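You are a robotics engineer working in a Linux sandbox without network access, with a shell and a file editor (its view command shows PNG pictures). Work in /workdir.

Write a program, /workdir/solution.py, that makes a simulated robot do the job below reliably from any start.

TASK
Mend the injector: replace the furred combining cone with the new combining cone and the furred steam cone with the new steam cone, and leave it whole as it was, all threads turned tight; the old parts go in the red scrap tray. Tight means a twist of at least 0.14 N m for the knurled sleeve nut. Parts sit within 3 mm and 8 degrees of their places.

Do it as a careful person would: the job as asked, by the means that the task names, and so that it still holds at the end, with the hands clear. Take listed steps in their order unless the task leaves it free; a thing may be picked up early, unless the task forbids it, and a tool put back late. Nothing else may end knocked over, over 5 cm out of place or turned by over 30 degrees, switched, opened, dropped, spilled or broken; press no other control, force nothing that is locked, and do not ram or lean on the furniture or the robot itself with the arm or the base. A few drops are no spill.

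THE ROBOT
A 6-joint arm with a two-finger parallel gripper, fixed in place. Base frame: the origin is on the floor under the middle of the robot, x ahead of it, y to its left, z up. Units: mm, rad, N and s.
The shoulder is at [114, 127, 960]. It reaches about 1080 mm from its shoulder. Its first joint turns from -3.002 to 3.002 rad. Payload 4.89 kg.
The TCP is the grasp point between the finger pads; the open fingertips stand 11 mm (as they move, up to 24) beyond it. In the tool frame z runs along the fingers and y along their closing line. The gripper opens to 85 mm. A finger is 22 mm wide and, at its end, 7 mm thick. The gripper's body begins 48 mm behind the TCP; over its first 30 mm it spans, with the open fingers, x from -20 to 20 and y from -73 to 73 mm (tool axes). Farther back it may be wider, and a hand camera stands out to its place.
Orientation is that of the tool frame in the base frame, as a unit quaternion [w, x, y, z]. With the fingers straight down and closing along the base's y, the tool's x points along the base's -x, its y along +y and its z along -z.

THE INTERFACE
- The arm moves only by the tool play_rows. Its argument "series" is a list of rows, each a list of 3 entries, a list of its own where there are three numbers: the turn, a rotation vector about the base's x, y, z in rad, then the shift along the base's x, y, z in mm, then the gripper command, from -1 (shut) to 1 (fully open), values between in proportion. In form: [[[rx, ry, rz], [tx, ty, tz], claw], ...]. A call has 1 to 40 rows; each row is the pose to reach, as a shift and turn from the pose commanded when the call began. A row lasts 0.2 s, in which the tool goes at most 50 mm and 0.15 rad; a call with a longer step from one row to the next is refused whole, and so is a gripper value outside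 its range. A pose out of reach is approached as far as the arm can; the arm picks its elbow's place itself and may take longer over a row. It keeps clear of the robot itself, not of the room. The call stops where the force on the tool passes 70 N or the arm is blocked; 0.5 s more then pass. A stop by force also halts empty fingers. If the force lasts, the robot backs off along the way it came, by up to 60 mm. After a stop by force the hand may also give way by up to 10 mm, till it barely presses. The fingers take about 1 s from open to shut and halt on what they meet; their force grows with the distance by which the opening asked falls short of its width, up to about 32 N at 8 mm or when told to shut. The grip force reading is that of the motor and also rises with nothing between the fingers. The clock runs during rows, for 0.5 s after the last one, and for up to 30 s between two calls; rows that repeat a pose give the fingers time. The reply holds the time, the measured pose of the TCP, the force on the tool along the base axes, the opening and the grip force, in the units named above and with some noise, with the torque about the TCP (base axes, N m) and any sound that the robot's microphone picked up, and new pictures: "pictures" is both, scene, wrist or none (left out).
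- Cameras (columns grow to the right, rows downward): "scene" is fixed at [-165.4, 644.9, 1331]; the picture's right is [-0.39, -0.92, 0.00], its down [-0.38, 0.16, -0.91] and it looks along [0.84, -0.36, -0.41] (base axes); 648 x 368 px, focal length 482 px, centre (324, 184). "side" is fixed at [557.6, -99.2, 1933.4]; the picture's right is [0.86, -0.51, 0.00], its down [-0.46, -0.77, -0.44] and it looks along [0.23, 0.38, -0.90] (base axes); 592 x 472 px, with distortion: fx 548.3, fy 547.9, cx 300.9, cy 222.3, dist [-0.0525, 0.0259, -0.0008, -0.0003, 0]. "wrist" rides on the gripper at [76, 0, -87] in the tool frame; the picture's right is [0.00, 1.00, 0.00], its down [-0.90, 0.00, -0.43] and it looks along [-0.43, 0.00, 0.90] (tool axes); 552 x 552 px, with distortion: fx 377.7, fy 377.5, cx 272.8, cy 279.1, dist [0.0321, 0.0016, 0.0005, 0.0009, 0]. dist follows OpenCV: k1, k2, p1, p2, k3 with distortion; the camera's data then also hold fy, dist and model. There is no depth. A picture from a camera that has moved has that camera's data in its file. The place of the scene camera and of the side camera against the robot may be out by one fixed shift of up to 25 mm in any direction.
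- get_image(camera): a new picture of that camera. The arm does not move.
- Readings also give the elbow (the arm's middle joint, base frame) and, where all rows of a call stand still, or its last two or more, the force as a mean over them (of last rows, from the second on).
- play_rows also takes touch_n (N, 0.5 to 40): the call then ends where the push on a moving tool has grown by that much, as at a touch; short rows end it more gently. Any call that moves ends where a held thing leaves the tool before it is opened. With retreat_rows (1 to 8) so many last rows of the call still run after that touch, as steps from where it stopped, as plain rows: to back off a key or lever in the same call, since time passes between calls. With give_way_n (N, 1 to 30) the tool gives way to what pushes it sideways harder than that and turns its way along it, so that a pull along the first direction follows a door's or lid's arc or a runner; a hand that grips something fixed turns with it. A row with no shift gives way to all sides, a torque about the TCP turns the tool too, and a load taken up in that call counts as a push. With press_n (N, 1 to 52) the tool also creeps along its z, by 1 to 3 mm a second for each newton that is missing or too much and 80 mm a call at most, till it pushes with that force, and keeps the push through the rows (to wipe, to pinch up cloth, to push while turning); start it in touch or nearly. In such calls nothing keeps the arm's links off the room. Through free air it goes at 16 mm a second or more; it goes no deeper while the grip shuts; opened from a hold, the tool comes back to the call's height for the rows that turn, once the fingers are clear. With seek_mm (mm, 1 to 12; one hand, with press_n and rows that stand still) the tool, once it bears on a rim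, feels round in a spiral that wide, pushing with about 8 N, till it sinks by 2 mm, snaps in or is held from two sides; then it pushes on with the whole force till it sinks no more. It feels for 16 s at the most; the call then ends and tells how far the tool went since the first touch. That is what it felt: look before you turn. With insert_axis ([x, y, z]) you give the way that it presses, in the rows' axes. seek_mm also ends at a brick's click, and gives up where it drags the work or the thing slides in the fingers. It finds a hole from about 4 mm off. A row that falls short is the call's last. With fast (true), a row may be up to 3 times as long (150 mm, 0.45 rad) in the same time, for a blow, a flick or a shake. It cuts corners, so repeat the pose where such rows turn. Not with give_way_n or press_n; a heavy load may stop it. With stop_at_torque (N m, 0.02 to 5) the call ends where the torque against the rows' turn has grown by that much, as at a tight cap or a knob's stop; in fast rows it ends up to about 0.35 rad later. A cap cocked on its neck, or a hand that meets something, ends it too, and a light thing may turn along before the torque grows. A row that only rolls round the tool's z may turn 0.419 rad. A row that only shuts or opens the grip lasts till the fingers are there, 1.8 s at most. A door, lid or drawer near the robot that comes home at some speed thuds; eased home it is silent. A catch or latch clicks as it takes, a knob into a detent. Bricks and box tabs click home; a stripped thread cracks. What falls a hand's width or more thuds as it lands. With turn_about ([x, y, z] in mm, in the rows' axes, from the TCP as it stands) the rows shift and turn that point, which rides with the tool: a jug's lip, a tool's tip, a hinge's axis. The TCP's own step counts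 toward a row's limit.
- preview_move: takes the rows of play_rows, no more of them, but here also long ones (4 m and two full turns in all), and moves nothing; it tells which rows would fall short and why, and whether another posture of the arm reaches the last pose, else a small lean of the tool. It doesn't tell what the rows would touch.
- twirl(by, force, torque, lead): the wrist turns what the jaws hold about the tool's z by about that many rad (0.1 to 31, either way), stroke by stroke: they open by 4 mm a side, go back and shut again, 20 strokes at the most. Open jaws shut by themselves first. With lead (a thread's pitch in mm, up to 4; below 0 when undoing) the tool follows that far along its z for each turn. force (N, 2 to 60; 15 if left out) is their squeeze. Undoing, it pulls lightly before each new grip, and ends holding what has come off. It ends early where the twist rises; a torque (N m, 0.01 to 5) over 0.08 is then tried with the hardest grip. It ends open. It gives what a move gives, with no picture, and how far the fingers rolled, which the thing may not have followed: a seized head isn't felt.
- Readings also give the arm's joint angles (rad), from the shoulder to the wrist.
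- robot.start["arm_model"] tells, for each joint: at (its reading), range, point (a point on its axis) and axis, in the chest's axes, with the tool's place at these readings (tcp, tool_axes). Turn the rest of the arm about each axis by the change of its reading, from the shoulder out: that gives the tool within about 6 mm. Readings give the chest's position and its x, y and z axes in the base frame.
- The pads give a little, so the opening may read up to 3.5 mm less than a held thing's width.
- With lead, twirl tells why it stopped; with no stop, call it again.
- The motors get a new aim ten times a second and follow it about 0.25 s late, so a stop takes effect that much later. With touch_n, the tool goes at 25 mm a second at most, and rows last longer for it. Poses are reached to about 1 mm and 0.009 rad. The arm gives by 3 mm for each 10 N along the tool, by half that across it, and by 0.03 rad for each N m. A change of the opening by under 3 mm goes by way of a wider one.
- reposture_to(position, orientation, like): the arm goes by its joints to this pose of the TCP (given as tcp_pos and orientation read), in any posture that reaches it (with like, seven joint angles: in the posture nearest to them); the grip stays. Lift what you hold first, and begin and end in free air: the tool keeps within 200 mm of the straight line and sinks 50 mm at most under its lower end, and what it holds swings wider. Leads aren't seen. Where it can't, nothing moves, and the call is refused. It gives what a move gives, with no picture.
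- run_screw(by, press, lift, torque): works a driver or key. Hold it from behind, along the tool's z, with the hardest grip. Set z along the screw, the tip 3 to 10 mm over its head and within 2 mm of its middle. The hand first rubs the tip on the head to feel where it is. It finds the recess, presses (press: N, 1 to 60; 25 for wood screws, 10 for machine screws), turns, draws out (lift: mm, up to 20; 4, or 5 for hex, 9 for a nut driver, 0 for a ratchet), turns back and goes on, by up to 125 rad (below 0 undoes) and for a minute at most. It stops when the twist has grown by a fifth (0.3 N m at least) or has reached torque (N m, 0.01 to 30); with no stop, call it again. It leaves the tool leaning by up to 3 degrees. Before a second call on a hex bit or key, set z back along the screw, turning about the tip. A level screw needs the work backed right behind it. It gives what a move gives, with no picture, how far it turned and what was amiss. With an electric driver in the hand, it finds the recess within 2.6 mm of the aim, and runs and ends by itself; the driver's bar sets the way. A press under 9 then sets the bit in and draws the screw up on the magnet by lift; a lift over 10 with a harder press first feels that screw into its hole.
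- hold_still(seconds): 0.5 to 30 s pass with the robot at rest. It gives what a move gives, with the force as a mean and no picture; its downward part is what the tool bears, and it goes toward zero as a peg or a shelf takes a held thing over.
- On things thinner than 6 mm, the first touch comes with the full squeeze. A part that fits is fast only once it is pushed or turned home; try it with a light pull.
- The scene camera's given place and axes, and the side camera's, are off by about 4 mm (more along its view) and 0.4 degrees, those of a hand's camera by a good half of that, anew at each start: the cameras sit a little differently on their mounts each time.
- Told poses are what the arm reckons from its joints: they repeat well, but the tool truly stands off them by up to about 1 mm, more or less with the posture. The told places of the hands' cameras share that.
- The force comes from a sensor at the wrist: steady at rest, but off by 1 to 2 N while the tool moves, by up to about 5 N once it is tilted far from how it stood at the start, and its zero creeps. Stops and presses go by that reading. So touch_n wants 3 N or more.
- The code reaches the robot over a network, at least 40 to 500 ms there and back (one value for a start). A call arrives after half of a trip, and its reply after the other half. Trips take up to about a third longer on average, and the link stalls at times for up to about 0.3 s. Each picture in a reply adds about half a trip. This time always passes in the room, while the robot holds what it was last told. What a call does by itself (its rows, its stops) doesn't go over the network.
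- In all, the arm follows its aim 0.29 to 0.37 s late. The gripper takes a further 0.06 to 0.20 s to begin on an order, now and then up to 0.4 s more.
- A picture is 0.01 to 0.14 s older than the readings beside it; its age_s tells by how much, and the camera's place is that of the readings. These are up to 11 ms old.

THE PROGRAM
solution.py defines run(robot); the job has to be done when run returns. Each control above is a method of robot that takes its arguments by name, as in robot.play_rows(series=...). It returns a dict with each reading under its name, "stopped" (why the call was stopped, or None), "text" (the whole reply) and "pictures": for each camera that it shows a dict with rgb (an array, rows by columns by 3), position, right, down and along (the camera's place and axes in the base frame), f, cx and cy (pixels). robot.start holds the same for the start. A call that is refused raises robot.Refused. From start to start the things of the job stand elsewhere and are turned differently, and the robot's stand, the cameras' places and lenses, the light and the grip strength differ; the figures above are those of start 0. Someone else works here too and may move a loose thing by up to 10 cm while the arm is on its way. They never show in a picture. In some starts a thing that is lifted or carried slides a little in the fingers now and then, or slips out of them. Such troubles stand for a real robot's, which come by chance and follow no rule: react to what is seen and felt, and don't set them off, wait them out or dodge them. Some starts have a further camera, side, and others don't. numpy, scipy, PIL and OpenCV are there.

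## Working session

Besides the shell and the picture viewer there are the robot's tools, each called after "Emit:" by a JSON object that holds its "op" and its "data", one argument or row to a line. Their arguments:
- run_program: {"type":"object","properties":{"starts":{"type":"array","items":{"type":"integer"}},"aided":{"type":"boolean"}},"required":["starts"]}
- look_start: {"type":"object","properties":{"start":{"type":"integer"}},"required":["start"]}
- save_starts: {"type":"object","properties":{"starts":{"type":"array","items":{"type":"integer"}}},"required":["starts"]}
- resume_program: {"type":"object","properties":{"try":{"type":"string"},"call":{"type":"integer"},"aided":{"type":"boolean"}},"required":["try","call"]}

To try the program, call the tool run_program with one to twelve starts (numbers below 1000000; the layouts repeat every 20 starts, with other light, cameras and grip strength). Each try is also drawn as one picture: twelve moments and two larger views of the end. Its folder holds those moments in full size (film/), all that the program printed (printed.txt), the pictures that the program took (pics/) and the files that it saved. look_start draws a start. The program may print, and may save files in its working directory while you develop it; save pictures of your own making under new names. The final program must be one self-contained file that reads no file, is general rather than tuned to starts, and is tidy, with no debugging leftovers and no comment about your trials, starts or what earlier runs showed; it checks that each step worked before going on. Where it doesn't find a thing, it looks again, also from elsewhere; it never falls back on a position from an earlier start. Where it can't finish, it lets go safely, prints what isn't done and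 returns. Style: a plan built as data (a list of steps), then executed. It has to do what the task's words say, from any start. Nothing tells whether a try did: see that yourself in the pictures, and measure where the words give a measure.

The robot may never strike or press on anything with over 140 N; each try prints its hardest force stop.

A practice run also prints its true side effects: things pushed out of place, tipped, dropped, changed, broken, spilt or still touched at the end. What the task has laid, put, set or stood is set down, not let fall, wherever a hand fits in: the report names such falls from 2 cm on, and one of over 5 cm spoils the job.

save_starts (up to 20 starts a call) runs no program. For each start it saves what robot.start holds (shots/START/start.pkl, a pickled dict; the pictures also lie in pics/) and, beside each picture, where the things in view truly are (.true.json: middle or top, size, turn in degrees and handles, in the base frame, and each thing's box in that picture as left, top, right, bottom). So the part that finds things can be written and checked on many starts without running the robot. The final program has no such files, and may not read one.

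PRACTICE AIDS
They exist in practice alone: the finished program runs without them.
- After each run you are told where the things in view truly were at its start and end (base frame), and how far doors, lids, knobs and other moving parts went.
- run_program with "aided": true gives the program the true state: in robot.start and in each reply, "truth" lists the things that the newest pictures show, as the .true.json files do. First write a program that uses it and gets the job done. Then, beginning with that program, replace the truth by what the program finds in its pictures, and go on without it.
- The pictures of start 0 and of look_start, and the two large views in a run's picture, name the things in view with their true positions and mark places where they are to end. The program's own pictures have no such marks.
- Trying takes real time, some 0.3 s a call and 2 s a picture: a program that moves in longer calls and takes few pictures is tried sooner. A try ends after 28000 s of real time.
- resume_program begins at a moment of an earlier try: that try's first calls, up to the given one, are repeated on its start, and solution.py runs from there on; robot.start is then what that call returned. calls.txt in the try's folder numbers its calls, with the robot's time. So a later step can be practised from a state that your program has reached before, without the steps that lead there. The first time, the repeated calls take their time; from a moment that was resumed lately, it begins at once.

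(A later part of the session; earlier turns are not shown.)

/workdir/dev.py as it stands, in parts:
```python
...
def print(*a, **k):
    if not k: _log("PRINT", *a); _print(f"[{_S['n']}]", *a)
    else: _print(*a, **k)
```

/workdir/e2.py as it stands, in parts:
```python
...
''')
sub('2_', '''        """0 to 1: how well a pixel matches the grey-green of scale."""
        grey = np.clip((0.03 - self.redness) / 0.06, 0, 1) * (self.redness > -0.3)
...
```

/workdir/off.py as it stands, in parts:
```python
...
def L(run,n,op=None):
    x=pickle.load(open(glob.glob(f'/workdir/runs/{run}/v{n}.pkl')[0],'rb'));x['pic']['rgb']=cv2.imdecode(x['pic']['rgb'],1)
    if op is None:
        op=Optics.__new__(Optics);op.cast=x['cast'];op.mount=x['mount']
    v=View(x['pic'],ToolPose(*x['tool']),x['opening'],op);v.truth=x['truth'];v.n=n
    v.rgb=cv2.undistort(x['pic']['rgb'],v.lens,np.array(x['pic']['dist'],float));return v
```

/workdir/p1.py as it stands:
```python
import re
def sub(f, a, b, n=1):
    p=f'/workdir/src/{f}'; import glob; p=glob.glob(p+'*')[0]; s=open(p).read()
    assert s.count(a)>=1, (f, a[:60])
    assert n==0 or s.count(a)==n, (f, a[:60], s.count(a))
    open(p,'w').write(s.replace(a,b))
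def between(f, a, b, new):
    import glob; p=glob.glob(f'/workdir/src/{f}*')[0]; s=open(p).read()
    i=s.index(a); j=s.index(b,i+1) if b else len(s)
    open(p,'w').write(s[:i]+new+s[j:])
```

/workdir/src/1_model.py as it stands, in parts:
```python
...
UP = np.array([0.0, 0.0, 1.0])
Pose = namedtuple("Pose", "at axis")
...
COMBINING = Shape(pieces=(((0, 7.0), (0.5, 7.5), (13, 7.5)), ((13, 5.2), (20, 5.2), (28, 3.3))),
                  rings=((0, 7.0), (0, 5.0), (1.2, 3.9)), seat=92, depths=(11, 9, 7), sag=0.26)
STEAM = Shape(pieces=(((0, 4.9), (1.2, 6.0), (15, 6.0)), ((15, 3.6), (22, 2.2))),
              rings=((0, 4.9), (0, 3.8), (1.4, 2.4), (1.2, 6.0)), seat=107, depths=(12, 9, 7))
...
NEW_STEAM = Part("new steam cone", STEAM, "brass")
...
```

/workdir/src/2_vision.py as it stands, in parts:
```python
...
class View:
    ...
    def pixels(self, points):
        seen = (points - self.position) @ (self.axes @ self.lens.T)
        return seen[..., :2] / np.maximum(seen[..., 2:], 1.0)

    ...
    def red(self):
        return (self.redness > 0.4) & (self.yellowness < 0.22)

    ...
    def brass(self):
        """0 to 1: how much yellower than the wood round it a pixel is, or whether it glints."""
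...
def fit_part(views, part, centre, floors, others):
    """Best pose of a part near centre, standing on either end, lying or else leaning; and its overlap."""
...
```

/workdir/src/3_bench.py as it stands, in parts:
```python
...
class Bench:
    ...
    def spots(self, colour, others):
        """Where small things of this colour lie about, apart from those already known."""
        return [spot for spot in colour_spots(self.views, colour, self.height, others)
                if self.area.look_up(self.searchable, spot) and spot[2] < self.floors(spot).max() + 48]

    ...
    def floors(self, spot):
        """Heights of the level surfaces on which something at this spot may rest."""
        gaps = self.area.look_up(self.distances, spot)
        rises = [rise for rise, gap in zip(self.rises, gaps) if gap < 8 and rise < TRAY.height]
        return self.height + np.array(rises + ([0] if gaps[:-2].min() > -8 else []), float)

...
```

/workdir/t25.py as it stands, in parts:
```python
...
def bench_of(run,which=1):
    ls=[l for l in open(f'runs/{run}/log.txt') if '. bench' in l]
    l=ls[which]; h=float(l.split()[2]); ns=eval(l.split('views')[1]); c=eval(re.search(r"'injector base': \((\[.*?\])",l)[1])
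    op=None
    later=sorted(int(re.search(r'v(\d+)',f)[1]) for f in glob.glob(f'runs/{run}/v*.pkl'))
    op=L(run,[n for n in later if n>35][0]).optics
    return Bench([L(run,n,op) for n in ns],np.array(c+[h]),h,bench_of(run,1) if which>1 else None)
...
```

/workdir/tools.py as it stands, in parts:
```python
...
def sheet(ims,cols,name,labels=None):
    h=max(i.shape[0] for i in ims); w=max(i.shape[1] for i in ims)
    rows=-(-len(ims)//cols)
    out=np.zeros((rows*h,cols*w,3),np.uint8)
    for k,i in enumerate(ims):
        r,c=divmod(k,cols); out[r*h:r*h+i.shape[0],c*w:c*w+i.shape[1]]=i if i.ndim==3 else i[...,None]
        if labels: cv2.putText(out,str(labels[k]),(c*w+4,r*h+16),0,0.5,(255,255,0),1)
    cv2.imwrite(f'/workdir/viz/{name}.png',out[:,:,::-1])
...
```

Emit:
{"op": "run_program", "data": {
  "starts": [26,28,22,25,31,33,34,36],
  "aided": true
}}

```text
start 26: the program ran to its end; ended at 1112 s after 471 calls; force stops 0; side effects: none; picture: runs/024_start26/film.png
truly, at the start (base frame, mm): injector body middle [610.0, 541.0, 899.0], turned -77.0 degrees; new combining cone middle [580.0, 436.0, 874.0], turned 12.0 degrees; new steam cone middle [764.0, 459.0, 871.0], turned -34.0 degrees; knurled sleeve nut middle [610.0, 541.0, 951.0], turned -77.0 degrees; red scrap tray top [500.0, 704.0, 864.0], turned 154.0 degrees; cone board middle [732.0, 383.0, 873.0], turned -49.0 degrees
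truly, at the end (base frame, mm): injector body middle [610.0, 541.0, 899.0], turned -77.0 degrees; new combining cone middle [610.0, 541.0, 938.0], turned 91.0 degrees; new steam cone middle [610.0, 541.0, 956.0], turned -17.0 degrees; knurled sleeve nut middle [610.0, 541.0, 951.0], turned 141.0 degrees; furred combining cone middle [478.0, 718.0, 878.0], turned -78.0 degrees; furred steam cone middle [527.0, 694.0, 875.0], turned -122.0 degrees; red scrap tray top [500.0, 705.0, 864.0], turned 154.0 degrees; cone board middle [732.0, 383.0, 873.0], turned -49.0 degrees; red scrap tray middle [500.0, 705.0, 874.0], turned -26.0 degrees
truly, parts that move: whistle valve lever turns from 0 (shut) to 12 (open) degrees: -0 at the start, -0 to -0 on the way, -0 at the end; cross slide handwheel turns from 0 (shut) to 360 (open) degrees: 0 at the start, 0 to 0 on the way, 0 at the end; large carriage handwheel turns from 0 (shut) to 360 (open) degrees: -0 at the start, -0 to -0 on the way, -0 at the end; feed lever turns from 0 (shut) to 50 (open) degrees: 0 at the start, 0 to 0 on the way, 0 at the end; tool post lever turns from 0 (shut) to 90 (open) degrees: 0 at the start, 0 to 0 on the way, 0 at the end; top slide slides from -8 (shut) to 30 (open) mm: -0 at the start, -0 to -0 on the way, -0 at the end; small top slide handwheel turns from 0 (shut) to 360 (open) degrees: -0 at the start, -0 to -0 on the way, -0 at the end; cross slide slides from -20 (shut) to 12 (open) mm: 0 at the start, 0 to 0 on the way, 0 at the end
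[92] INJECTED DROP sleeve nut scrap tray [440. 709. 974.]
[94] unscrew the sleeve nut and stand it aside: the sleeve nut slipped out of the fingers
[180] INJECTED DROP new combining cone scrap tray [454. 683. 972.]
[182] fit the new combining cone: the new combining cone slipped out of the fingers
[210] fit the new combining cone: the fingers met something on the way to the new combining cone
[240] fit the new combining cone: there was no room for the fingers round the new combining cone
[291] fit the new combining cone: the new combining cone slipped out of the fingers
[467] PROBE held 0.22
[471] The injector is mended.

start 28: the program ran to its end; ended at 1225 s after 542 calls; force stops 0; side effects: none; picture: runs/024_start28/film.png
truly, at the start (base frame, mm): injector body middle [527.0, 626.0, 899.0], turned -44.0 degrees; new combining cone middle [679.0, 426.0, 884.0], turned 3.0 degrees; new steam cone middle [452.0, 563.0, 871.0], turned 79.0 degrees; knurled sleeve nut middle [527.0, 626.0, 951.0], turned -44.0 degrees; red scrap tray top [400.0, 754.0, 864.0], turned 148.0 degrees
truly, at the end (base frame, mm): injector body middle [527.0, 626.0, 899.0], turned -44.0 degrees; new combining cone middle [527.0, 626.0, 938.0], turned 33.0 degrees; new steam cone middle [527.0, 627.0, 956.0], turned 113.0 degrees; knurled sleeve nut middle [527.0, 626.0, 951.0], turned -27.0 degrees; furred combining cone middle [377.0, 772.0, 878.0], turned -58.0 degrees; furred steam cone middle [424.0, 741.0, 875.0], turned -92.0 degrees; red scrap tray top [400.0, 755.0, 864.0], turned 147.0 degrees; cone board middle [649.0, 455.0, 873.0], turned -37.0 degrees; red scrap tray middle [400.0, 755.0, 874.0], turned -33.0 degrees
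truly, parts that move: whistle valve lever turns from 0 (shut) to 12 (open) degrees: -0 at the start, -0 to -0 on the way, -0 at the end; cross slide handwheel turns from 0 (shut) to 360 (open) degrees: 0 at the start, 0 to 0 on the way, 0 at the end; large carriage handwheel turns from 0 (shut) to 360 (open) degrees: -0 at the start, -0 to -0 on the way, -0 at the end; feed lever turns from 0 (shut) to 50 (open) degrees: 0 at the start, 0 to 0 on the way, 0 at the end; tool post lever turns from 0 (shut) to 90 (open) degrees: 0 at the start, 0 to 0 on the way, 0 at the end; top slide slides from -8 (shut) to 30 (open) mm: -0 at the start, -0 to -0 on the way, -0 at the end; small top slide handwheel turns from 0 (shut) to 360 (open) degrees: -0 at the start, -0 to -0 on the way, -0 at the end; tailstock clamp lever turns from 0 (shut) to 60 (open) degrees: 0 at the start, 0 to 0 on the way, 0 at the end
[93] unscrew the sleeve nut and stand it aside: the sleeve nut slipped out of the fingers
[121] INJECTED DROP sleeve nut scrap tray [349. 753. 975.]
[123] unscrew the sleeve nut and stand it aside: the sleeve nut slipped out of the fingers
[150] unscrew the sleeve nut and stand it aside: the fingers did not close on the sleeve nut
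[176] unscrew the sleeve nut and stand it aside: there was no room for the fingers round the sleeve nut
[293] INJECTED DROP new steam cone scrap tray [415. 686. 967.]
[295] fit the new steam cone: the new steam cone slipped out of the fingers
[322] fit the new steam cone: the fingers met something on the way to the new steam cone
[351] fit the new steam cone: there was no room for the fingers round the new steam cone
[379] fit the new steam cone: there was no room for the fingers round the new steam cone
[538] PROBE held 0.22
[542] The injector is mended.

start 22: the program ran to its end; ended at 931 s after 423 calls; force stops 0; side effects: none; picture: runs/024_start22/film.png
truly, at the start (base frame, mm): injector body middle [658.0, 585.0, 899.0], turned -82.0 degrees; new combining cone middle [747.0, 308.0, 874.0], turned -2.0 degrees; new steam cone middle [774.0, 389.0, 871.0], turned 95.0 degrees; knurled sleeve nut middle [658.0, 585.0, 951.0], turned -82.0 degrees; red scrap tray top [489.0, 690.0, 864.0], turned 130.0 degrees
truly, at the end (base frame, mm): injector body middle [658.0, 585.0, 899.0], turned -82.0 degrees; new combining cone middle [658.0, 585.0, 938.0], turned -86.0 degrees; new steam cone middle [476.0, 723.0, 870.0], turned -88.0 degrees; knurled sleeve nut middle [751.0, 502.0, 881.0], turned -66.0 degrees; furred combining cone middle [472.0, 712.0, 878.0], turned -7.0 degrees; furred steam cone middle [509.0, 669.0, 875.0], turned -7.0 degrees; red scrap tray top [489.0, 690.0, 864.0], turned 130.0 degrees; cone board middle [697.0, 389.0, 873.0], turned -43.0 degrees; red scrap tray middle [489.0, 690.0, 874.0], turned -50.0 degrees
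truly, parts that move: whistle valve lever turns from 0 (shut) to 12 (open) degrees: -0 at the start, -0 to -0 on the way, -0 at the end; direction switch turns from -45 (shut) to 45 (open) degrees: 45 at the start, 45 to 45 on the way, 45 at the end; cross slide handwheel turns from 0 (shut) to 360 (open) degrees: 0 at the start, 0 to 0 on the way, 0 at the end; tool post lever turns from 0 (shut) to 90 (open) degrees: 0 at the start, 0 to 0 on the way, 0 at the end; large carriage handwheel turns from 0 (shut) to 360 (open) degrees: -0 at the start, -0 to -0 on the way, -0 at the end; feed lever turns from 0 (shut) to 50 (open) degrees: 0 at the start, 0 to 0 on the way, 0 at the end; top slide slides from -8 (shut) to 30 (open) mm: -0 at the start, -0 to -0 on the way, -0 at the end; small top slide handwheel turns from 0 (shut) to 360 (open) degrees: -0 at the start, -0 to -0 on the way, -0 at the end
[144] INJECTED DROP new combining cone scrap tray [466. 740. 974.]
[146] fit the new combining cone: the new combining cone slipped out of the fingers
[195] fit the new combining cone: the new combining cone slipped out of the fingers
[261] INJECTED DROP new steam cone scrap tray [463. 761. 971.]
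[263] fit the new steam cone: the new steam cone slipped out of the fingers
[287] fit the new steam cone: the new steam cone was not found
[312] fit the new steam cone: the new steam cone was not found
[330] fit the new steam cone: the new steam cone was not found
[354] fit the new steam cone: the new steam cone was not found
[379] fit the new steam cone: the new steam cone was not found
[397] fit the new steam cone: the new steam cone was not found
[421] fit the new steam cone: the new steam cone was not found
[423] Not done: fit the new steam cone; screw the sleeve nut on tight; probe; take the hand clear

start 25: the program ran to its end; ended at 1039 s after 450 calls; force stops 0; side effects: none; picture: runs/024_start25/film.png
truly, at the start (base frame, mm): injector body middle [588.0, 581.0, 899.0], turned -4.0 degrees; new combining cone middle [480.0, 558.0, 874.0], turned 43.0 degrees; new steam cone middle [711.0, 371.0, 881.0], turned -129.0 degrees; knurled sleeve nut middle [588.0, 581.0, 951.0], turned -4.0 degrees; red scrap tray top [437.0, 739.0, 864.0], turned 116.0 degrees; cone board middle [663.0, 424.0, 873.0], turned -46.0 degrees
truly, at the end (base frame, mm): injector body middle [588.0, 581.0, 899.0], turned -4.0 degrees; new combining cone middle [588.0, 582.0, 938.0], turned 45.0 degrees; new steam cone middle [440.0, 701.0, 870.0], turned 52.0 degrees; knurled sleeve nut middle [569.0, 682.0, 881.0], turned 73.0 degrees; furred combining cone middle [426.0, 765.0, 878.0], turned 55.0 degrees; furred steam cone middle [450.0, 714.0, 875.0], turned 56.0 degrees; red scrap tray top [437.0, 739.0, 864.0], turned 116.0 degrees; cone board middle [663.0, 424.0, 873.0], turned -46.0 degrees; red scrap tray middle [437.0, 739.0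, 874.0], turned -64.0 degrees
truly, parts that move: whistle valve lever turns from 0 (shut) to 12 (open) degrees: -0 at the start, -0 to -0 on the way, -0 at the end; cross slide handwheel turns from 0 (shut) to 360 (open) degrees: 0 at the start, 0 to 0 on the way, 0 at the end; large carriage handwheel turns from 0 (shut) to 360 (open) degrees: -0 at the start, -0 to -0 on the way, -0 at the end; feed lever turns from 0 (shut) to 50 (open) degrees: 0 at the start, 0 to 0 on the way, 0 at the end; tool post lever turns from 0 (shut) to 90 (open) degrees: 0 at the start, 0 to 0 on the way, 0 at the end; top slide slides from -8 (shut) to 30 (open) mm: -0 at the start, -0 to -0 on the way, -0 at the end; small top slide handwheel turns from 0 (shut) to 360 (open) degrees: -0 at the start, -0 to -0 on the way, -0 at the end; cross slide slides from -20 (shut) to 12 (open) mm: 0 at the start, 0 to 0 on the way, 0 at the end
[147] INJECTED DROP new combining cone scrap tray [361. 780. 970.]
[149] fit the new combining cone: the new combining cone slipped out of the fingers
[177] fit the new combining cone: the fingers met something on the way to the new combining cone
[207] fit the new combining cone: there was no room for the fingers round the new combining cone
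[289] INJECTED DROP new steam cone scrap tray [442. 670. 972.]
[291] fit the new steam cone: the new steam cone slipped out of the fingers
[315] fit the new steam cone: the new steam cone was not found
[333] fit the new steam cone: the new steam cone was not found
[357] fit the new steam cone: the new steam cone was not found
[382] fit the new steam cone: the new steam cone was not found
[400] fit the new steam cone: the new steam cone was not found
[424] fit the new steam cone: the new steam cone was not found
[448] fit the new steam cone: the new steam cone was not found
[450] Not done: fit the new steam cone; screw the sleeve nut on tight; probe; take the hand clear

start 31: the program ran to its end; ended at 815 s after 353 calls; force stops 0; side effects: none; picture: runs/024_start31/film.png
truly, at the start (base frame, mm): injector body middle [598.0, 667.0, 899.0], turned -45.0 degrees; new combining cone middle [667.0, 613.0, 874.0], turned 86.0 degrees; new steam cone middle [613.0, 500.0, 871.0], turned 115.0 degrees; knurled sleeve nut middle [598.0, 667.0, 951.0], turned -45.0 degrees; red scrap tray top [491.0, 796.0, 864.0], turned 133.0 degrees
truly, at the end (base frame, mm): injector body middle [598.0, 667.0, 899.0], turned -45.0 degrees; new combining cone middle [428.0, 816.0, 871.0], turned 111.0 degrees; new steam cone middle [613.0, 500.0, 871.0], turned 115.0 degrees; knurled sleeve nut middle [487.0, 664.0, 881.0], turned -76.0 degrees; furred combining cone middle [480.0, 787.0, 878.0], turned -30.0 degrees; furred steam cone middle [499.0, 766.0, 875.0], turned -46.0 degrees; red scrap tray top [492.0, 796.0, 864.0], turned 133.0 degrees; cone board middle [679.0, 509.0, 873.0], turned -45.0 degrees; red scrap tray middle [492.0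, 796.0, 874.0], turned -47.0 degrees
truly, parts that move: cross slide handwheel turns from 0 (shut) to 360 (open) degrees: 0 at the start, 0 to 0 on the way, 0 at the end; large carriage handwheel turns from 0 (shut) to 360 (open) degrees: -0 at the start, -0 to -0 on the way, -0 at the end; feed lever turns from 0 (shut) to 50 (open) degrees: 0 at the start, 0 to 0 on the way, 0 at the end; tool post lever turns from 0 (shut) to 90 (open) degrees: 0 at the start, 0 to 0 on the way, 0 at the end; top slide slides from -8 (shut) to 30 (open) mm: -0 at the start, -0 to -0 on the way, -0 at the end; small top slide handwheel turns from 0 (shut) to 360 (open) degrees: -0 at the start, -0 to -0 on the way, -0 at the end; cross slide slides from -20 (shut) to 12 (open) mm: 0 at the start, 0 to 0 on the way, 0 at the end; tailstock clamp lever turns from 0 (shut) to 60 (open) degrees: 0 at the start, 0 to 0 on the way, 0 at the end
[145] INJECTED DROP new combining cone scrap tray [411. 814. 978.]
[147] fit the new combining cone: the new combining cone slipped out of the fingers
[175] fit the new combining cone: the fingers met something on the way to the new combining cone
[202] fit the new combining cone: there was no room for the fingers round the new combining cone
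[230] fit the new combining cone: there was no room for the fingers round the new combining cone
[265] fit the new combining cone: there was no room for the fingers round the new combining cone
[295] fit the new combining cone: there was no room for the fingers round the new combining cone
[322] fit the new combining cone: there was no room for the fingers round the new combining cone
[351] fit the new combining cone: there was no room for the fingers round the new combining cone
[353] Not done: fit the new combining cone; fit the new steam cone; screw the sleeve nut on tight; probe; take the hand clear

start 33: the program ran to its end; ended at 1138 s after 470 calls; force stops 0; side effects: none; picture: runs/024_start33/film.png
truly, at the start (base frame, mm): injector body middle [666.0, 569.0, 899.0], turned -44.0 degrees; new combining cone middle [753.0, 531.0, 874.0], turned -36.0 degrees; new steam cone middle [786.0, 319.0, 871.0], turned -144.0 degrees; knurled sleeve nut middle [666.0, 569.0, 951.0], turned -44.0 degrees; red scrap tray top [511.0, 701.0, 864.0], turned 133.0 degrees
truly, at the end (base frame, mm): injector body middle [665.0, 569.0, 899.0], turned -44.0 degrees; new combining cone middle [665.0, 569.0, 938.0], turned -1.0 degrees; new steam cone middle [666.0, 569.0, 956.0], turned -109.0 degrees; knurled sleeve nut middle [665.0, 569.0, 951.0], turned 80.0 degrees; furred combining cone middle [511.0, 732.0, 871.0], turned -43.0 degrees; furred steam cone middle [530.0, 681.0, 875.0], turned -44.0 degrees; red scrap tray top [511.0, 701.0, 864.0], turned 133.0 degrees; red scrap tray middle [511.0, 701.0, 874.0], turned -47.0 degrees; cone board middle [802.0, 397.0, 873.0], turned -43.0 degrees
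truly, parts that move: whistle valve lever turns from 0 (shut) to 12 (open) degrees: -0 at the start, -0 to -0 on the way, -0 at the end; cross slide handwheel turns from 0 (shut) to 360 (open) degrees: 0 at the start, 0 to 0 on the way, 0 at the end; large carriage handwheel turns from 0 (shut) to 360 (open) degrees: -0 at the start, -0 to -0 on the way, -0 at the end; feed lever turns from 0 (shut) to 50 (open) degrees: 0 at the start, 0 to 0 on the way, 0 at the end; tool post lever turns from 0 (shut) to 90 (open) degrees: 0 at the start, 0 to 0 on the way, 0 at the end; top slide slides from -8 (shut) to 30 (open) mm: -0 at the start, -0 to -0 on the way, -0 at the end; direction switch turns from -45 (shut) to 45 (open) degrees: 45 at the start, 45 to 45 on the way, 45 at the end; small top slide handwheel turns from 0 (shut) to 360 (open) degrees: -0 at the start, -0 to -0 on the way, -0 at the end
[142] fit the new combining cone: the new combining cone slipped out of the fingers
[178] INJECTED DROP new combining cone scrap tray [498. 762. 980.]
[180] fit the new combining cone: the new combining cone slipped out of the fingers
[210] fit the new combining cone: the fingers did not close on the new combining cone
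[293] INJECTED DROP new steam cone scrap tray [462. 710. 971.]
[295] fit the new steam cone: the new steam cone slipped out of the fingers
[323] fit the new steam cone: the fingers met something on the way to the new steam cone
[466] PROBE held 0.22
[470] The injector is mended.

start 34: the program ran to its end; ended at 1120 s after 439 calls; force stops 0; side effects: none; picture: runs/024_start34/film.png
truly, at the start (base frame, mm): injector body middle [566.0, 558.0, 899.0], turned -50.0 degrees; new combining cone middle [754.0, 380.0, 867.0], turned -115.0 degrees; new steam cone middle [632.0, 509.0, 871.0], turned 64.0 degrees; knurled sleeve nut middle [566.0, 558.0, 951.0], turned -50.0 degrees; red scrap tray top [457.0, 667.0, 864.0], turned 131.0 degrees; red scrap tray middle [457.0, 667.0, 874.0], turned -49.0 degrees
truly, at the end (base frame, mm): injector body middle [566.0, 558.0, 899.0], turned -50.0 degrees; new combining cone middle [565.0, 558.0, 938.0], turned 135.0 degrees; knurled sleeve nut middle [566.0, 558.0, 951.0], turned -30.0 degrees; furred combining cone middle [462.0, 644.0, 871.0], turned 146.0 degrees; red scrap tray top [461.0, 672.0, 864.0], turned 129.0 degrees; cone board middle [674.0, 425.0, 873.0], turned -34.0 degrees; red scrap tray middle [461.0, 672.0, 874.0], turned -51.0 degrees
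truly, parts that move: whistle valve lever turns from 0 (shut) to 12 (open) degrees: -0 at the start, -0 to -0 on the way, -0 at the end; cross slide handwheel turns from 0 (shut) to 360 (open) degrees: 0 at the start, 0 to 0 on the way, 0 at the end; large carriage handwheel turns from 0 (shut) to 360 (open) degrees: -0 at the start, -0 to -0 on the way, -0 at the end; feed lever turns from 0 (shut) to 50 (open) degrees: 0 at the start, 0 to 0 on the way, 0 at the end; tool post lever turns from 0 (shut) to 90 (open) degrees: 0 at the start, 0 to 0 on the way, 0 at the end; top slide slides from -8 (shut) to 30 (open) mm: -0 at the start, -0 to -0 on the way, -0 at the end; small top slide handwheel turns from 0 (shut) to 360 (open) degrees: -0 at the start, -0 to -0 on the way, -0 at the end; cross slide slides from -20 (shut) to 12 (open) mm: 0 at the start, 0 to 0 on the way, 0 at the end
[98] INJECTED DROP sleeve nut scrap tray [447. 717. 975.]
[100] unscrew the sleeve nut and stand it aside: the sleeve nut slipped out of the fingers
[186] INJECTED DROP new combining cone scrap tray [447. 731. 977.]
[188] fit the new combining cone: the new combining cone slipped out of the fingers
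[215] fit the new combining cone: the fingers met something on the way to the new combining cone
[245] fit the new combining cone: there was no room for the fingers round the new combining cone
[435] PROBE held 0.22
[439] The injector is mended.

start 36: the program ran to its end; ended at 1241 s after 482 calls; force stops 0; side effects: none; picture: runs/024_start36/film.png
truly, at the start (base frame, mm): injector body middle [543.0, 492.0, 899.0], turned -23.0 degrees; new combining cone middle [608.0, 388.0, 874.0], turned 158.0 degrees; new steam cone middle [754.0, 357.0, 881.0], turned -132.0 degrees; knurled sleeve nut middle [543.0, 492.0, 951.0], turned -23.0 degrees; red scrap tray top [414.0, 655.0, 864.0], turned 137.0 degrees; cone board middle [682.0, 380.0, 873.0], turned -52.0 degrees
truly, at the end (base frame, mm): injector body middle [542.0, 491.0, 899.0], turned -23.0 degrees; new combining cone middle [542.0, 492.0, 938.0], turned 173.0 degrees; new steam cone middle [542.0, 492.0, 956.0], turned -52.0 degrees; knurled sleeve nut middle [542.0, 491.0, 951.0], turned 124.0 degrees; furred combining cone middle [393.0, 676.0, 878.0], turned 67.0 degrees; furred steam cone middle [434.0, 637.0, 875.0], turned -23.0 degrees; red scrap tray top [414.0, 655.0, 864.0], turned 137.0 degrees; cone board middle [682.0, 380.0, 873.0], turned -52.0 degrees; red scrap tray middle [414.0, 655.0, 874.0], turned -43.0 degrees
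truly, parts that move: whistle valve lever turns from 0 (shut) to 12 (open) degrees: -0 at the start, -0 to -0 on the way, -0 at the end; cross slide handwheel turns from 0 (shut) to 360 (open) degrees: 0 at the start, 0 to 0 on the way, 0 at the end; large carriage handwheel turns from 0 (shut) to 360 (open) degrees: -0 at the start, -0 to -0 on the way, -0 at the end; feed lever turns from 0 (shut) to 50 (open) degrees: 0 at the start, 0 to 0 on the way, 0 at the end; tool post lever turns from 0 (shut) to 90 (open) degrees: 0 at the start, 0 to 0 on the way, 0 at the end; top slide slides from -8 (shut) to 30 (open) mm: -0 at the start, -0 to -0 on the way, -0 at the end; small top slide handwheel turns from 0 (shut) to 360 (open) degrees: -0 at the start, -0 to -0 on the way, -0 at the end; tailstock clamp lever turns from 0 (shut) to 60 (open) degrees: 0 at the start, 0 to 0 on the way, 0 at the end
[91] INJECTED DROP sleeve nut scrap tray [461. 652. 976.]
[93] unscrew the sleeve nut and stand it aside: the sleeve nut slipped out of the fingers
[210] INJECTED DROP new steam cone scrap tray [364. 667. 968.]
[212] fit the new steam cone: the new steam cone slipped out of the fingers
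[348] screw the sleeve nut on tight: the sleeve nut slipped out of the fingers
[478] PROBE held 0.22
[482] The injector is mended.
```

```bash
cd /workdir && ./lg 024_start22 263 335 qt "new steam" | grep "fit_part\|inspect\|bench\|PRINT" | cut -c1-330; echo; ./lg 024_start25 291 340 qt "new steam" | grep "fit_part\|inspect\|bench\|PRINT" | cut -c1-330; echo; ./lg 024_start31 166 355 qt "new comb" | grep "stroke\|grasp\|room\|inspect\|play12" | cut -c1-200; grep -o "\[new comb [^]]*\] t[0-9]*" runs/024_start31/log.txt | uniq;  grep -o "\[furred steam [^]]*\] t[0-9]*" runs/024_start34/log.txt | uniq
```

```text
PRINT fit the new steam cone: the new steam cone slipped out of the fingers
 . bench 860.0550870112788 {'scrap tray': ([490.5, 691.5], 130), 'injector base': ([658.8, 585.6], 98), 'cone board': ([697.0, 389.9], 137)} [[471.0, 870.0, 884.0], [751.0, 502.0, 902.0], [508.0, 670.0, 886.0], [472.0, 713.0, 892.
 . fit_part v267 new steam cone -> (([461.55 865.76 866.06], [0.95 -0.32 0. ]), 0.577)
== inspect (new steam cone, [470.98 870.01 866.06])
 . fit_part v283 new steam cone -> (([468.26 862.48 891.68], [-0.37 -0.13 -0.92]), 0.573)
PRINT fit the new steam cone: the new steam cone was not found
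 . bench 860.0550870112788 {'scrap tray': ([490.0, 691.5], 130), 'injector base': ([658.6, 585.4], 98), 'cone board': ([696.5, 389.8], 137)} [[469.0, 863.0, 892.0], [751.0, 502.0, 902.0], [508.0, 670.0, 886.0], [472.0, 713.0, 892.
 . fit_part v291 new steam cone -> (([468.48 853.99 866.06], [-0.1 1. 0. ]), 0.529)
== inspect (new steam cone, [469.38 862.69 874.06])
 . fit_part v307 new steam cone -> (([468.38 860.19 882.06], [0. 0. -1.]), 0.512)
PRINT fit the new steam cone: the new steam cone was not found
 . bench 860.0550870112788 {'scrap tray': ([490.7, 691.5], 130), 'injector base': ([659.2, 585.4], 98), 'cone board': ([697.6, 389.8], 137)} [[751.0, 502.0, 902.0], [508.0, 670.0, 886.0], [472.0, 713.0, 892.0]] mount [-1.3 3.04 0.
PRINT fit the new steam cone: the new steam cone was not found

PRINT fit the new steam cone: the new steam cone slipped out of the fingers
 . bench 859.4570154318986 {'scrap tray': ([437.2, 740.3], 117), 'injector base': ([588.6, 582.9], 176), 'cone board': ([663.8, 425.3], 134)} [[433.0, 902.0, 887.0], [568.0, 683.0, 901.0], [451.0, 715.0, 885.0], [426.0, 765.0, 891
 . fit_part v295 new steam cone -> (([424.64 904.01 865.46], [0.89 -0.46 0. ]), 0.563)
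== inspect (new steam cone, [433.18 902.49 869.46])
 . fit_part v311 new steam cone -> (([432.94 900.05 889.83], [-0.34 -0.19 -0.92]), 0.507)
PRINT fit the new steam cone: the new steam cone was not found
 . bench 859.4570154318986 {'scrap tray': ([437.6, 740.1], 117), 'injector base': ([588.9, 583.0], 176), 'cone board': ([664.4, 425.0], 134)} [[568.0, 683.0, 901.0], [451.0, 715.0, 885.0], [426.0, 765.0, 891.0]] mount [-0.08 2.6 -
PRINT fit the new steam cone: the new steam cone was not found

 . grasp (shape28, ([414.43 807.59 875.07], [0.91 0.33 -0.26]), 0.900, None) -> <[416.5 808.3 892.1] yaw20 tilt34>
 . room [-2.1] Hold([11.44 0. 12.87],40.7deg,w15.0)
== inspect (new combining cone, [426.36 816.68 870.48])
 . grasp (shape28, ([415.52 808. 875.07], [0.9 0.35 -0.26]), 0.900, <[416.5 808.3 892.1] yaw20 tilt34>) -> None
 . stroke (shape28, ([415.52 808. 875.07], [0.9 0.35 -0.26])) -> (<[421.4 803.3 906.3] yaw90 tilt0>, [24.72 -3.74 0. ])
PRINT fit the new combining cone: there was no room for the fingers round the new combining cone
== inspect (new combining cone, [426.38 813.82 874.48])
 . grasp (shape28, ([415.21 807.29 879.05], [0.89 0.32 -0.33]), 0.900, <[416.5 808.3 892.1] yaw20 tilt34>) -> None
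 . stroke (shape28, ([415.21 807.29 879.05], [0.89 0.32 -0.33])) -> (<[425.9 804.4 910.1] yaw-225 tilt0>, [-16.05 -19.17 0. ])
 ! route room 1.0 at 11 of 13
PRINT fit the new combining cone: there was no room for the fingers round the new combining cone
== inspect (new combining cone, [426.28 956.11 886.48])
== inspect (new combining cone, [426. 812.08 874.48])
 . grasp (shape28, ([415.42 806.02 875.07], [0.88 0.4 -0.26]), 0.900, <[416.5 808.3 892.1] yaw20 tilt34>) -> None
 . stroke (shape28, ([415.42 806.02 875.07], [0.88 0.4 -0.26])) -> (<[421.1 808.6 906.3] yaw-45 tilt0>, [20.29 -14.6 0. ])
 ! route room 0.0 at 9 of 11
PRINT fit the new combining cone: there was no room for the fingers round the new combining cone
== inspect (new combining cone, [424.68 821.7 866.48])
 . grasp (shape28, ([413.31 814.67 875.07], [0.96 0.14 -0.26]), 0.900, <[416.5 808.3 892.1] yaw20 tilt34>) -> None
 . stroke (shape28, ([413.31 814.67 875.07], [0.96 0.14 -0.26])) -> (<[418.5 811.7 906.4] yaw75 tilt0>, [23.28 -9.12 0. ])
 ! route room -1.0 at 29 of 31
PRINT fit the new combining cone: there was no room for the fingers round the new combining cone
== inspect (new combining cone, [425.82 812.27 878.48])
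 . grasp (shape28, ([413.06 813.58 875.07], [0.95 0.19 -0.26]), 0.900, <[416.5 808.3 892.1] yaw20 tilt34>) -> None
 . stroke (shape28, ([413.06 813.58 875.07], [0.95 0.19 -0.26])) -> (<[417.4 808.1 906.4] yaw75 tilt0>, [23.7 -7.95 0. ])
 ! route room 2.0 at 4 of 6
PRINT fit the new combining cone: there was no room for the fingers round the new combining cone
== inspect (new combining cone, [424.85 817.79 870.48])
 . grasp (shape28, ([413.28 813.44 875.07], [0.95 0.17 -0.26]), 0.900, <[416.5 808.3 892.1] yaw20 tilt34>) -> None
 . stroke (shape28, ([413.28 813.44 875.07], [0.95 0.17 -0.26])) -> (<[419.5 807.5 906.4] yaw90 tilt0>, [23.5 -8.54 0. ])
 ! route room 2.0 at 23 of 25
PRINT fit the new combining cone: there was no room for the fingers round the new combining cone
[new comb [667.0, 613.0, 874.0] t0
[new comb [428.0, 813.0, 871.0] t75
[new comb [429.0, 812.0, 871.0] t75
[new comb [427.0, 816.0, 871.0] t75
[furred steam [566.0, 558.0, 956.0] t0
[furred steam [475.0, 647.0, 927.0] t0
[furred steam [475.0, 648.0, 875.0] t0
[furred steam [476.0, 648.0, 875.0] t0
[furred steam [494.0, 639.0, 870.0] t90
[furred steam [497.0, 641.0, 870.0] t90
```

```bash
cd /workdir && grep -A7 "stroke" runs/024_start31/log.txt | grep "touch_n\|play12" | cut -c1-150; cat > t54.py <<'EOF'
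from t41 import *
for run,t,furs in (('024_start22',(476,723),[(COMBINING,(472,712,892)),(STEAM,(509,669,886))]),('024_start25',(440,701),[(COMBINING,(426,765,892)),(STEAM,(450,714,886))])):
    n=len([l for l in open(f'runs/{run}/log.txt') if '. bench' in l])
    ims=[];lab=[]
    for w in range(n-4,n):
        b=bench_of(run,w); oth=[(s,Pose(np.array(p,float),-UP)) for s,p in furs]
        for o in (oth,[]):
            print(run,w,len(o),[(s.round().tolist(), round(fit_part(b.views,NEW_STEAM,s,b.floors(s),b.fixtures+oth)[1],2)) for s in b.spots('brass',b.fixtures+o) if np.hypot(*(s[:2]-t))<40])
    for v in b.views:
        p=v.pixels(np.array([*t,870.])).astype(int); x0,y0=np.clip(p-40,0,552-80)
        ims+= [cv2.resize(v.rgb[y0:y0+80,x0:x0+80],None,fx=3,fy=3)]; lab+=[v.n]
    for v in b.views:
        p=v.pixels(np.array([*t,870.])).astype(int); x0,y0=np.clip(p-40,0,552-80)
        ims+= [cv2.resize(np.dstack([(255*v.brass[y0:y0+80,x0:x0+80]).astype(np.uint8)]*3),None,fx=3,fy=3)]; lab+=[v.n]
    if run.endswith('22'): A=ims;B=lab
sheet(A+ims,5,'a',B+lab)
EOF
python3 t54.py
```

```text
202 t449 play14 {'touch_n': 4} <[421.5 803.  911.9] yaw90 tilt0> roll-0.58 w0.0 F[0.7, 0.0, 0.5] T-0.01 STOP stopped in row 14: the force on the tool 
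229 t514 play13 {'touch_n': 4} <[425.8 804.8 914.6] yaw-225 tilt0> roll-1.37 w0.0 F[0.4, -0.1, -0.3] T-0.01   
230 t516 play9 {'touch_n': 4} <[426.  803.6 906.1] yaw-225 tilt0> roll-1.36 w0.0 F[-0.4, -1.1, 2.8] T-0.01   
263 t594 play13 {'touch_n': 4} <[421.2 808.9 911.1] yaw-45 tilt0> roll1.79 w0.0 F[0.1, -0.6, 0.2] T-0.01   
264 t596 play9 {'touch_n': 4} <[421.3 808.9 906.1] yaw-45 tilt0> roll1.78 w0.0 F[-0.1, 1.1, 0.6] T0.0 STOP stopped in row 8: the force on the tool cha
265 t600 play12  <[441.4 794.9 904.7] yaw-45 tilt0> roll1.76 w0.0 F[0.2, -0.3, 0.1] T-0.01   
293 t668 play14 {'touch_n': 4} <[418.4 811.  912. ] yaw75 tilt0> roll-0.31 w0.0 F[-0.4, 0.2, 3.1] T-0.01   
294 t669 play9 {'touch_n': 4} <[418.8 811.7 912.3] yaw75 tilt0> roll-0.30 w0.0 F[-0.2, 0.4, 0.2] T-0.02 STOP stopped in row 3: the force on the tool c
295 t672 play12  <[442.3 802.8 910.3] yaw75 tilt0> roll-0.33 w0.0 F[0.2, 0.6, 0.0] T-0.01   
322 t735 play14 {'touch_n': 4} <[417.3 807.5 912.1] yaw75 tilt0> roll-0.31 w0.0 F[-0.5, 0.0, 0.4] T0.0 STOP stopped in row 14: the force on the tool c
349 t805 play13 {'touch_n': 4} <[419.8 806.9 912. ] yaw-270 tilt0> roll-0.58 w0.0 F[-0.5, -0.4, 2.9] T0.0   
350 t806 play9 {'touch_n': 4} <[420.1 807.3 912. ] yaw90 tilt0> roll-0.56 w0.0 F[-0.2, 0.0, 0.0] T0.0 STOP stopped in row 5: the force on the tool cha
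351 t810 play12  <[443.3 799.3 910.1] yaw90 tilt0> roll-0.59 w0.0 F[-0.8, 0.8, -0.1] T-0.01   
024_start22 7 2 []
024_start22 7 0 []
024_start22 8 2 []
024_start22 8 0 []
024_start22 9 2 []
024_start22 9 0 []
024_start22 10 2 []
024_start22 10 0 []
024_start25 8 2 []
024_start25 8 0 []
024_start25 9 2 []
024_start25 9 0 []
024_start25 10 2 []
024_start25 10 0 []
024_start25 11 2 [([443.0, 701.0, 865.0], 0.18)]
024_start25 11 0 [([446.0, 701.0, 865.0], 0.15)]
```

View /workdir/viz/a.png

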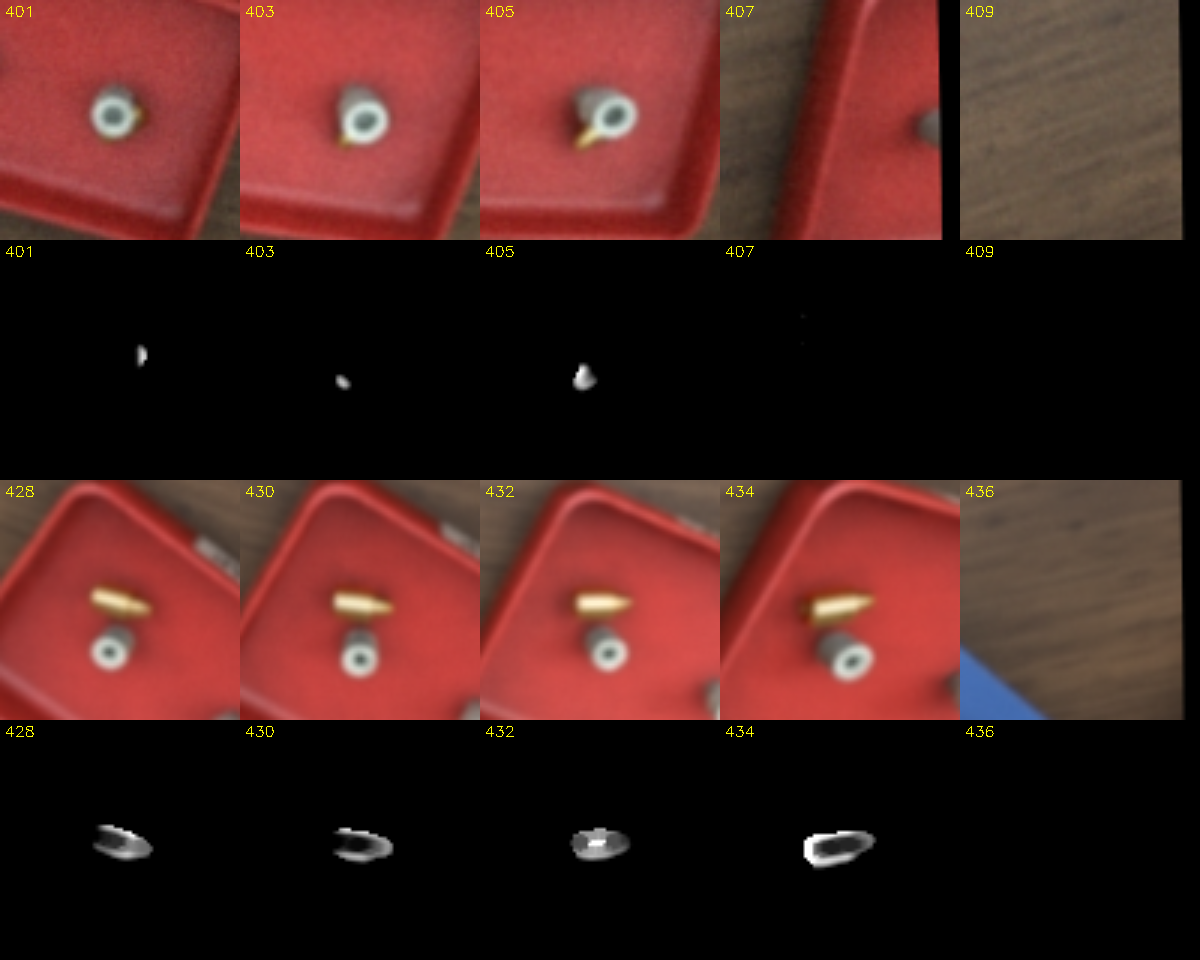

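```bash
cd /workdir && cat > t55.py <<'EOF'
from t41 import *
for n in (428,432):
    v=L('024_start25',n); p=v.pixels(np.array([440,701,870.])).astype(int)
    print(n,p)
    for a in (v.bright,v.yellowness,v.redness): print(a[p[1]-8:p[1]+26:2,p[0]].round(2))
EOF
python3 t55.py; sed -n '/def brass/,/^class Area/p' src/2_vision.py
```

```text
428 [161 243]
[4.05 4.01 4.26 4.96 5.35 5.19 4.71 4.28 4.26 4.56 4.74 5.02 5.24 5.29 5.18 4.76 4.34]
[ 0.02  0.17  0.42  0.33  0.22  0.27  0.41  0.28  0.04  0.    0.01  0.01  0.   -0.   -0.   -0.    0.  ]
[ 0.91  0.89  0.66  0.22  0.06  0.09  0.25  0.5   0.45  0.14 -0.01 -0.05 -0.05 -0.01  0.12  0.46  0.86]
432 [377 241]
[4.23 4.18 4.34 5.03 5.46 5.32 4.82 4.44 4.42 4.63 4.81 5.13 5.23 5.21 5.29 5.09 4.61]
[ 0.03  0.14  0.37  0.25  0.13  0.19  0.39  0.28  0.05 -0.01  0.    0.    0.    0.   -0.   -0.    0.01]
[ 0.88  0.88  0.7   0.24  0.03  0.05  0.22  0.46  0.43  0.13 -0.03 -0.07 -0.08 -0.08 -0.01  0.23  0.67]
    def brass(self):
        """0 to 1: how much yellower than the wood round it a pixel is, or whether it glints."""
        plain = (self.wood & (self.yellowness < 0.36)).astype(np.float32)
        share = cv2.blur(plain, (61, 61)) + 0.02
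        background = (cv2.blur(self.yellowness * plain, (61, 61)) + 0.02 * 0.18) / share
        yellow = np.clip((self.yellowness - background - 0.08) / 0.26, 0, 1)
        yellow *= (self.redness < 0.7) | (self.yellowness > 0.55)
        glint = (self.bright > 5.45) & (self.redness < 0.04) & (self.yellowness > 0.08)
        return cv2.morphologyEx(np.maximum(yellow, glint).astype(np.float32), cv2.MORPH_CLOSE, disc(2))

    @cached_property
    def furred(self):
        """0 to 1: how well a pixel matches the grey-green of scale, which the scrap tray tints red."""
        in_tray = cv2.morphologyEx(self.red.astype(np.uint8), cv2.MORPH_CLOSE, np.ones((71, 71)), borderValue=0)
        tint = 0.26 * in_tray * (self.yellowness < 0.12)
        grey = np.clip((0.03 + tint - self.redness) / 0.06, 0, 1) * (self.redness > -0.3)
        return (grey * np.clip((self.yellowness + 0.2) / 0.1, 0, 1)).astype(np.float32)


class Area:
```

```bash
cd /workdir && cat > e9.py <<'EOF'
from p1 import *
sub('2_', """        glint = (self.bright > 5.45) & (self.redness < 0.04) & (self.yellowness > 0.08)
""", """        glint = (self.bright > 5.45 - 0.6 * self.in_tray) & (self.redness < 0.04 + 0.22 * self.in_tray)
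        glint &= self.yellowness > 0.08
""")
sub('2_', """        in_tray = cv2.morphologyEx(self.red.astype(np.uint8), cv2.MORPH_CLOSE, np.ones((71, 71)), borderValue=0)
        tint = 0.26 * in_tray * (self.yellowness < 0.12)
""", """        tint = 0.26 * self.in_tray * (self.yellowness < 0.12)
""")
sub('2_', """    @cached_property
    def blue(self):""", """    @cached_property
    def in_tray(self):
        \"\"\"1 on the red scrap tray and on what lies in it, which it tints.\"\"\"
        return cv2.morphologyEx(self.red.astype(np.uint8), cv2.MORPH_CLOSE, np.ones((71, 71)), borderValue=0)

    @cached_property
    def blue(self):""")
sub('2_', "matches the grey-green of scale, which the scrap tray tints red.", "matches the grey-green of scale.")
EOF
cp -r src src_024; python3 e9.py; python3 t54.py | tail -8
cat > t56.py <<'EOF'
# how many pixels the relaxed glint rule adds, over many saved views
from t41 import *
import random,re
random.seed(1); fs=glob.glob('runs/02[0234]_*/v*.pkl'); random.shuffle(fs); R=[]
for f in fs[:1500]:
    run,n=re.match(r'runs/(.*)/v(\d+)',f).groups(); v=L(run,int(n))
    new=(v.bright > 5.45 - 0.6 * v.in_tray) & (v.redness < 0.04 + 0.22 * v.in_tray)&(v.yellowness > 0.08)&(v.free>0)
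    old=(v.bright > 5.45) & (v.redness < 0.04)&(v.yellowness > 0.08)
    R.append(((new&~old&(v.yellowness<0.36)).sum(),run,int(n)))
R.sort(reverse=True); print(R[:40:2]); print([np.percentile([r[0] for r in R],q) for q in (50,75,90,97)])
ims=[];lab=[]
for _,run,n in R[:24:2]:
    v=L(run,n); im=v.rgb.copy(); new=(v.bright > 5.45 - 0.6 * v.in_tray) & (v.redness < 0.04 + 0.22 * v.in_tray)&(v.yellowness > 0.08)&(v.in_tray>0)
    im[new]=(0,255,0); ims.append(cv2.resize(im,(300,300))); lab.append(run[4:]+' %d'%n)
sheet(ims,4,'a',lab)
EOF
python3 t56.py
```

```text
024_start25 8 2 [([441.0, 701.0, 869.0], 0.77)]
024_start25 8 0 [([441.0, 701.0, 869.0], 0.77)]
024_start25 9 2 [([441.0, 700.0, 869.0], 0.76)]
024_start25 9 0 [([441.0, 700.0, 869.0], 0.76)]
024_start25 10 2 [([442.0, 702.0, 865.0], 0.75)]
024_start25 10 0 [([442.0, 702.0, 865.0], 0.75)]
024_start25 11 2 [([441.0, 701.0, 869.0], 0.77)]
024_start25 11 0 [([441.0, 701.0, 869.0], 0.77)]
[(np.int64(1562), '023_start30', 116), (np.int64(1216), '024_start34', 122), (np.int64(958), '023_start23', 170), (np.int64(699), '024_start28', 167), (np.int64(620), '023_start28', 118), (np.int64(556), '023_start30', 120), (np.int64(423), '024_start28', 197), (np.int64(294), '023_start26', 225), (np.int64(266), '023_start25', 135), (np.int64(260), '024_start26', 115), (np.int64(248), '024_start25', 137), (np.int64(244), '023_start26', 335), (np.int64(237), '023_start26', 199), (np.int64(211), '024_start26', 264), (np.int64(208), '023_start27', 110), (np.int64(185), '024_start28', 179), (np.int64(182), '023_start28', 103), (np.int64(179), '020_start32', 222), (np.int64(175), '020_start32', 148), (np.int64(169), '024_start26', 204)]
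[np.float64(0.0), np.float64(4.0), np.float64(61.100000000000136), np.float64(149.02999999999997)]
```

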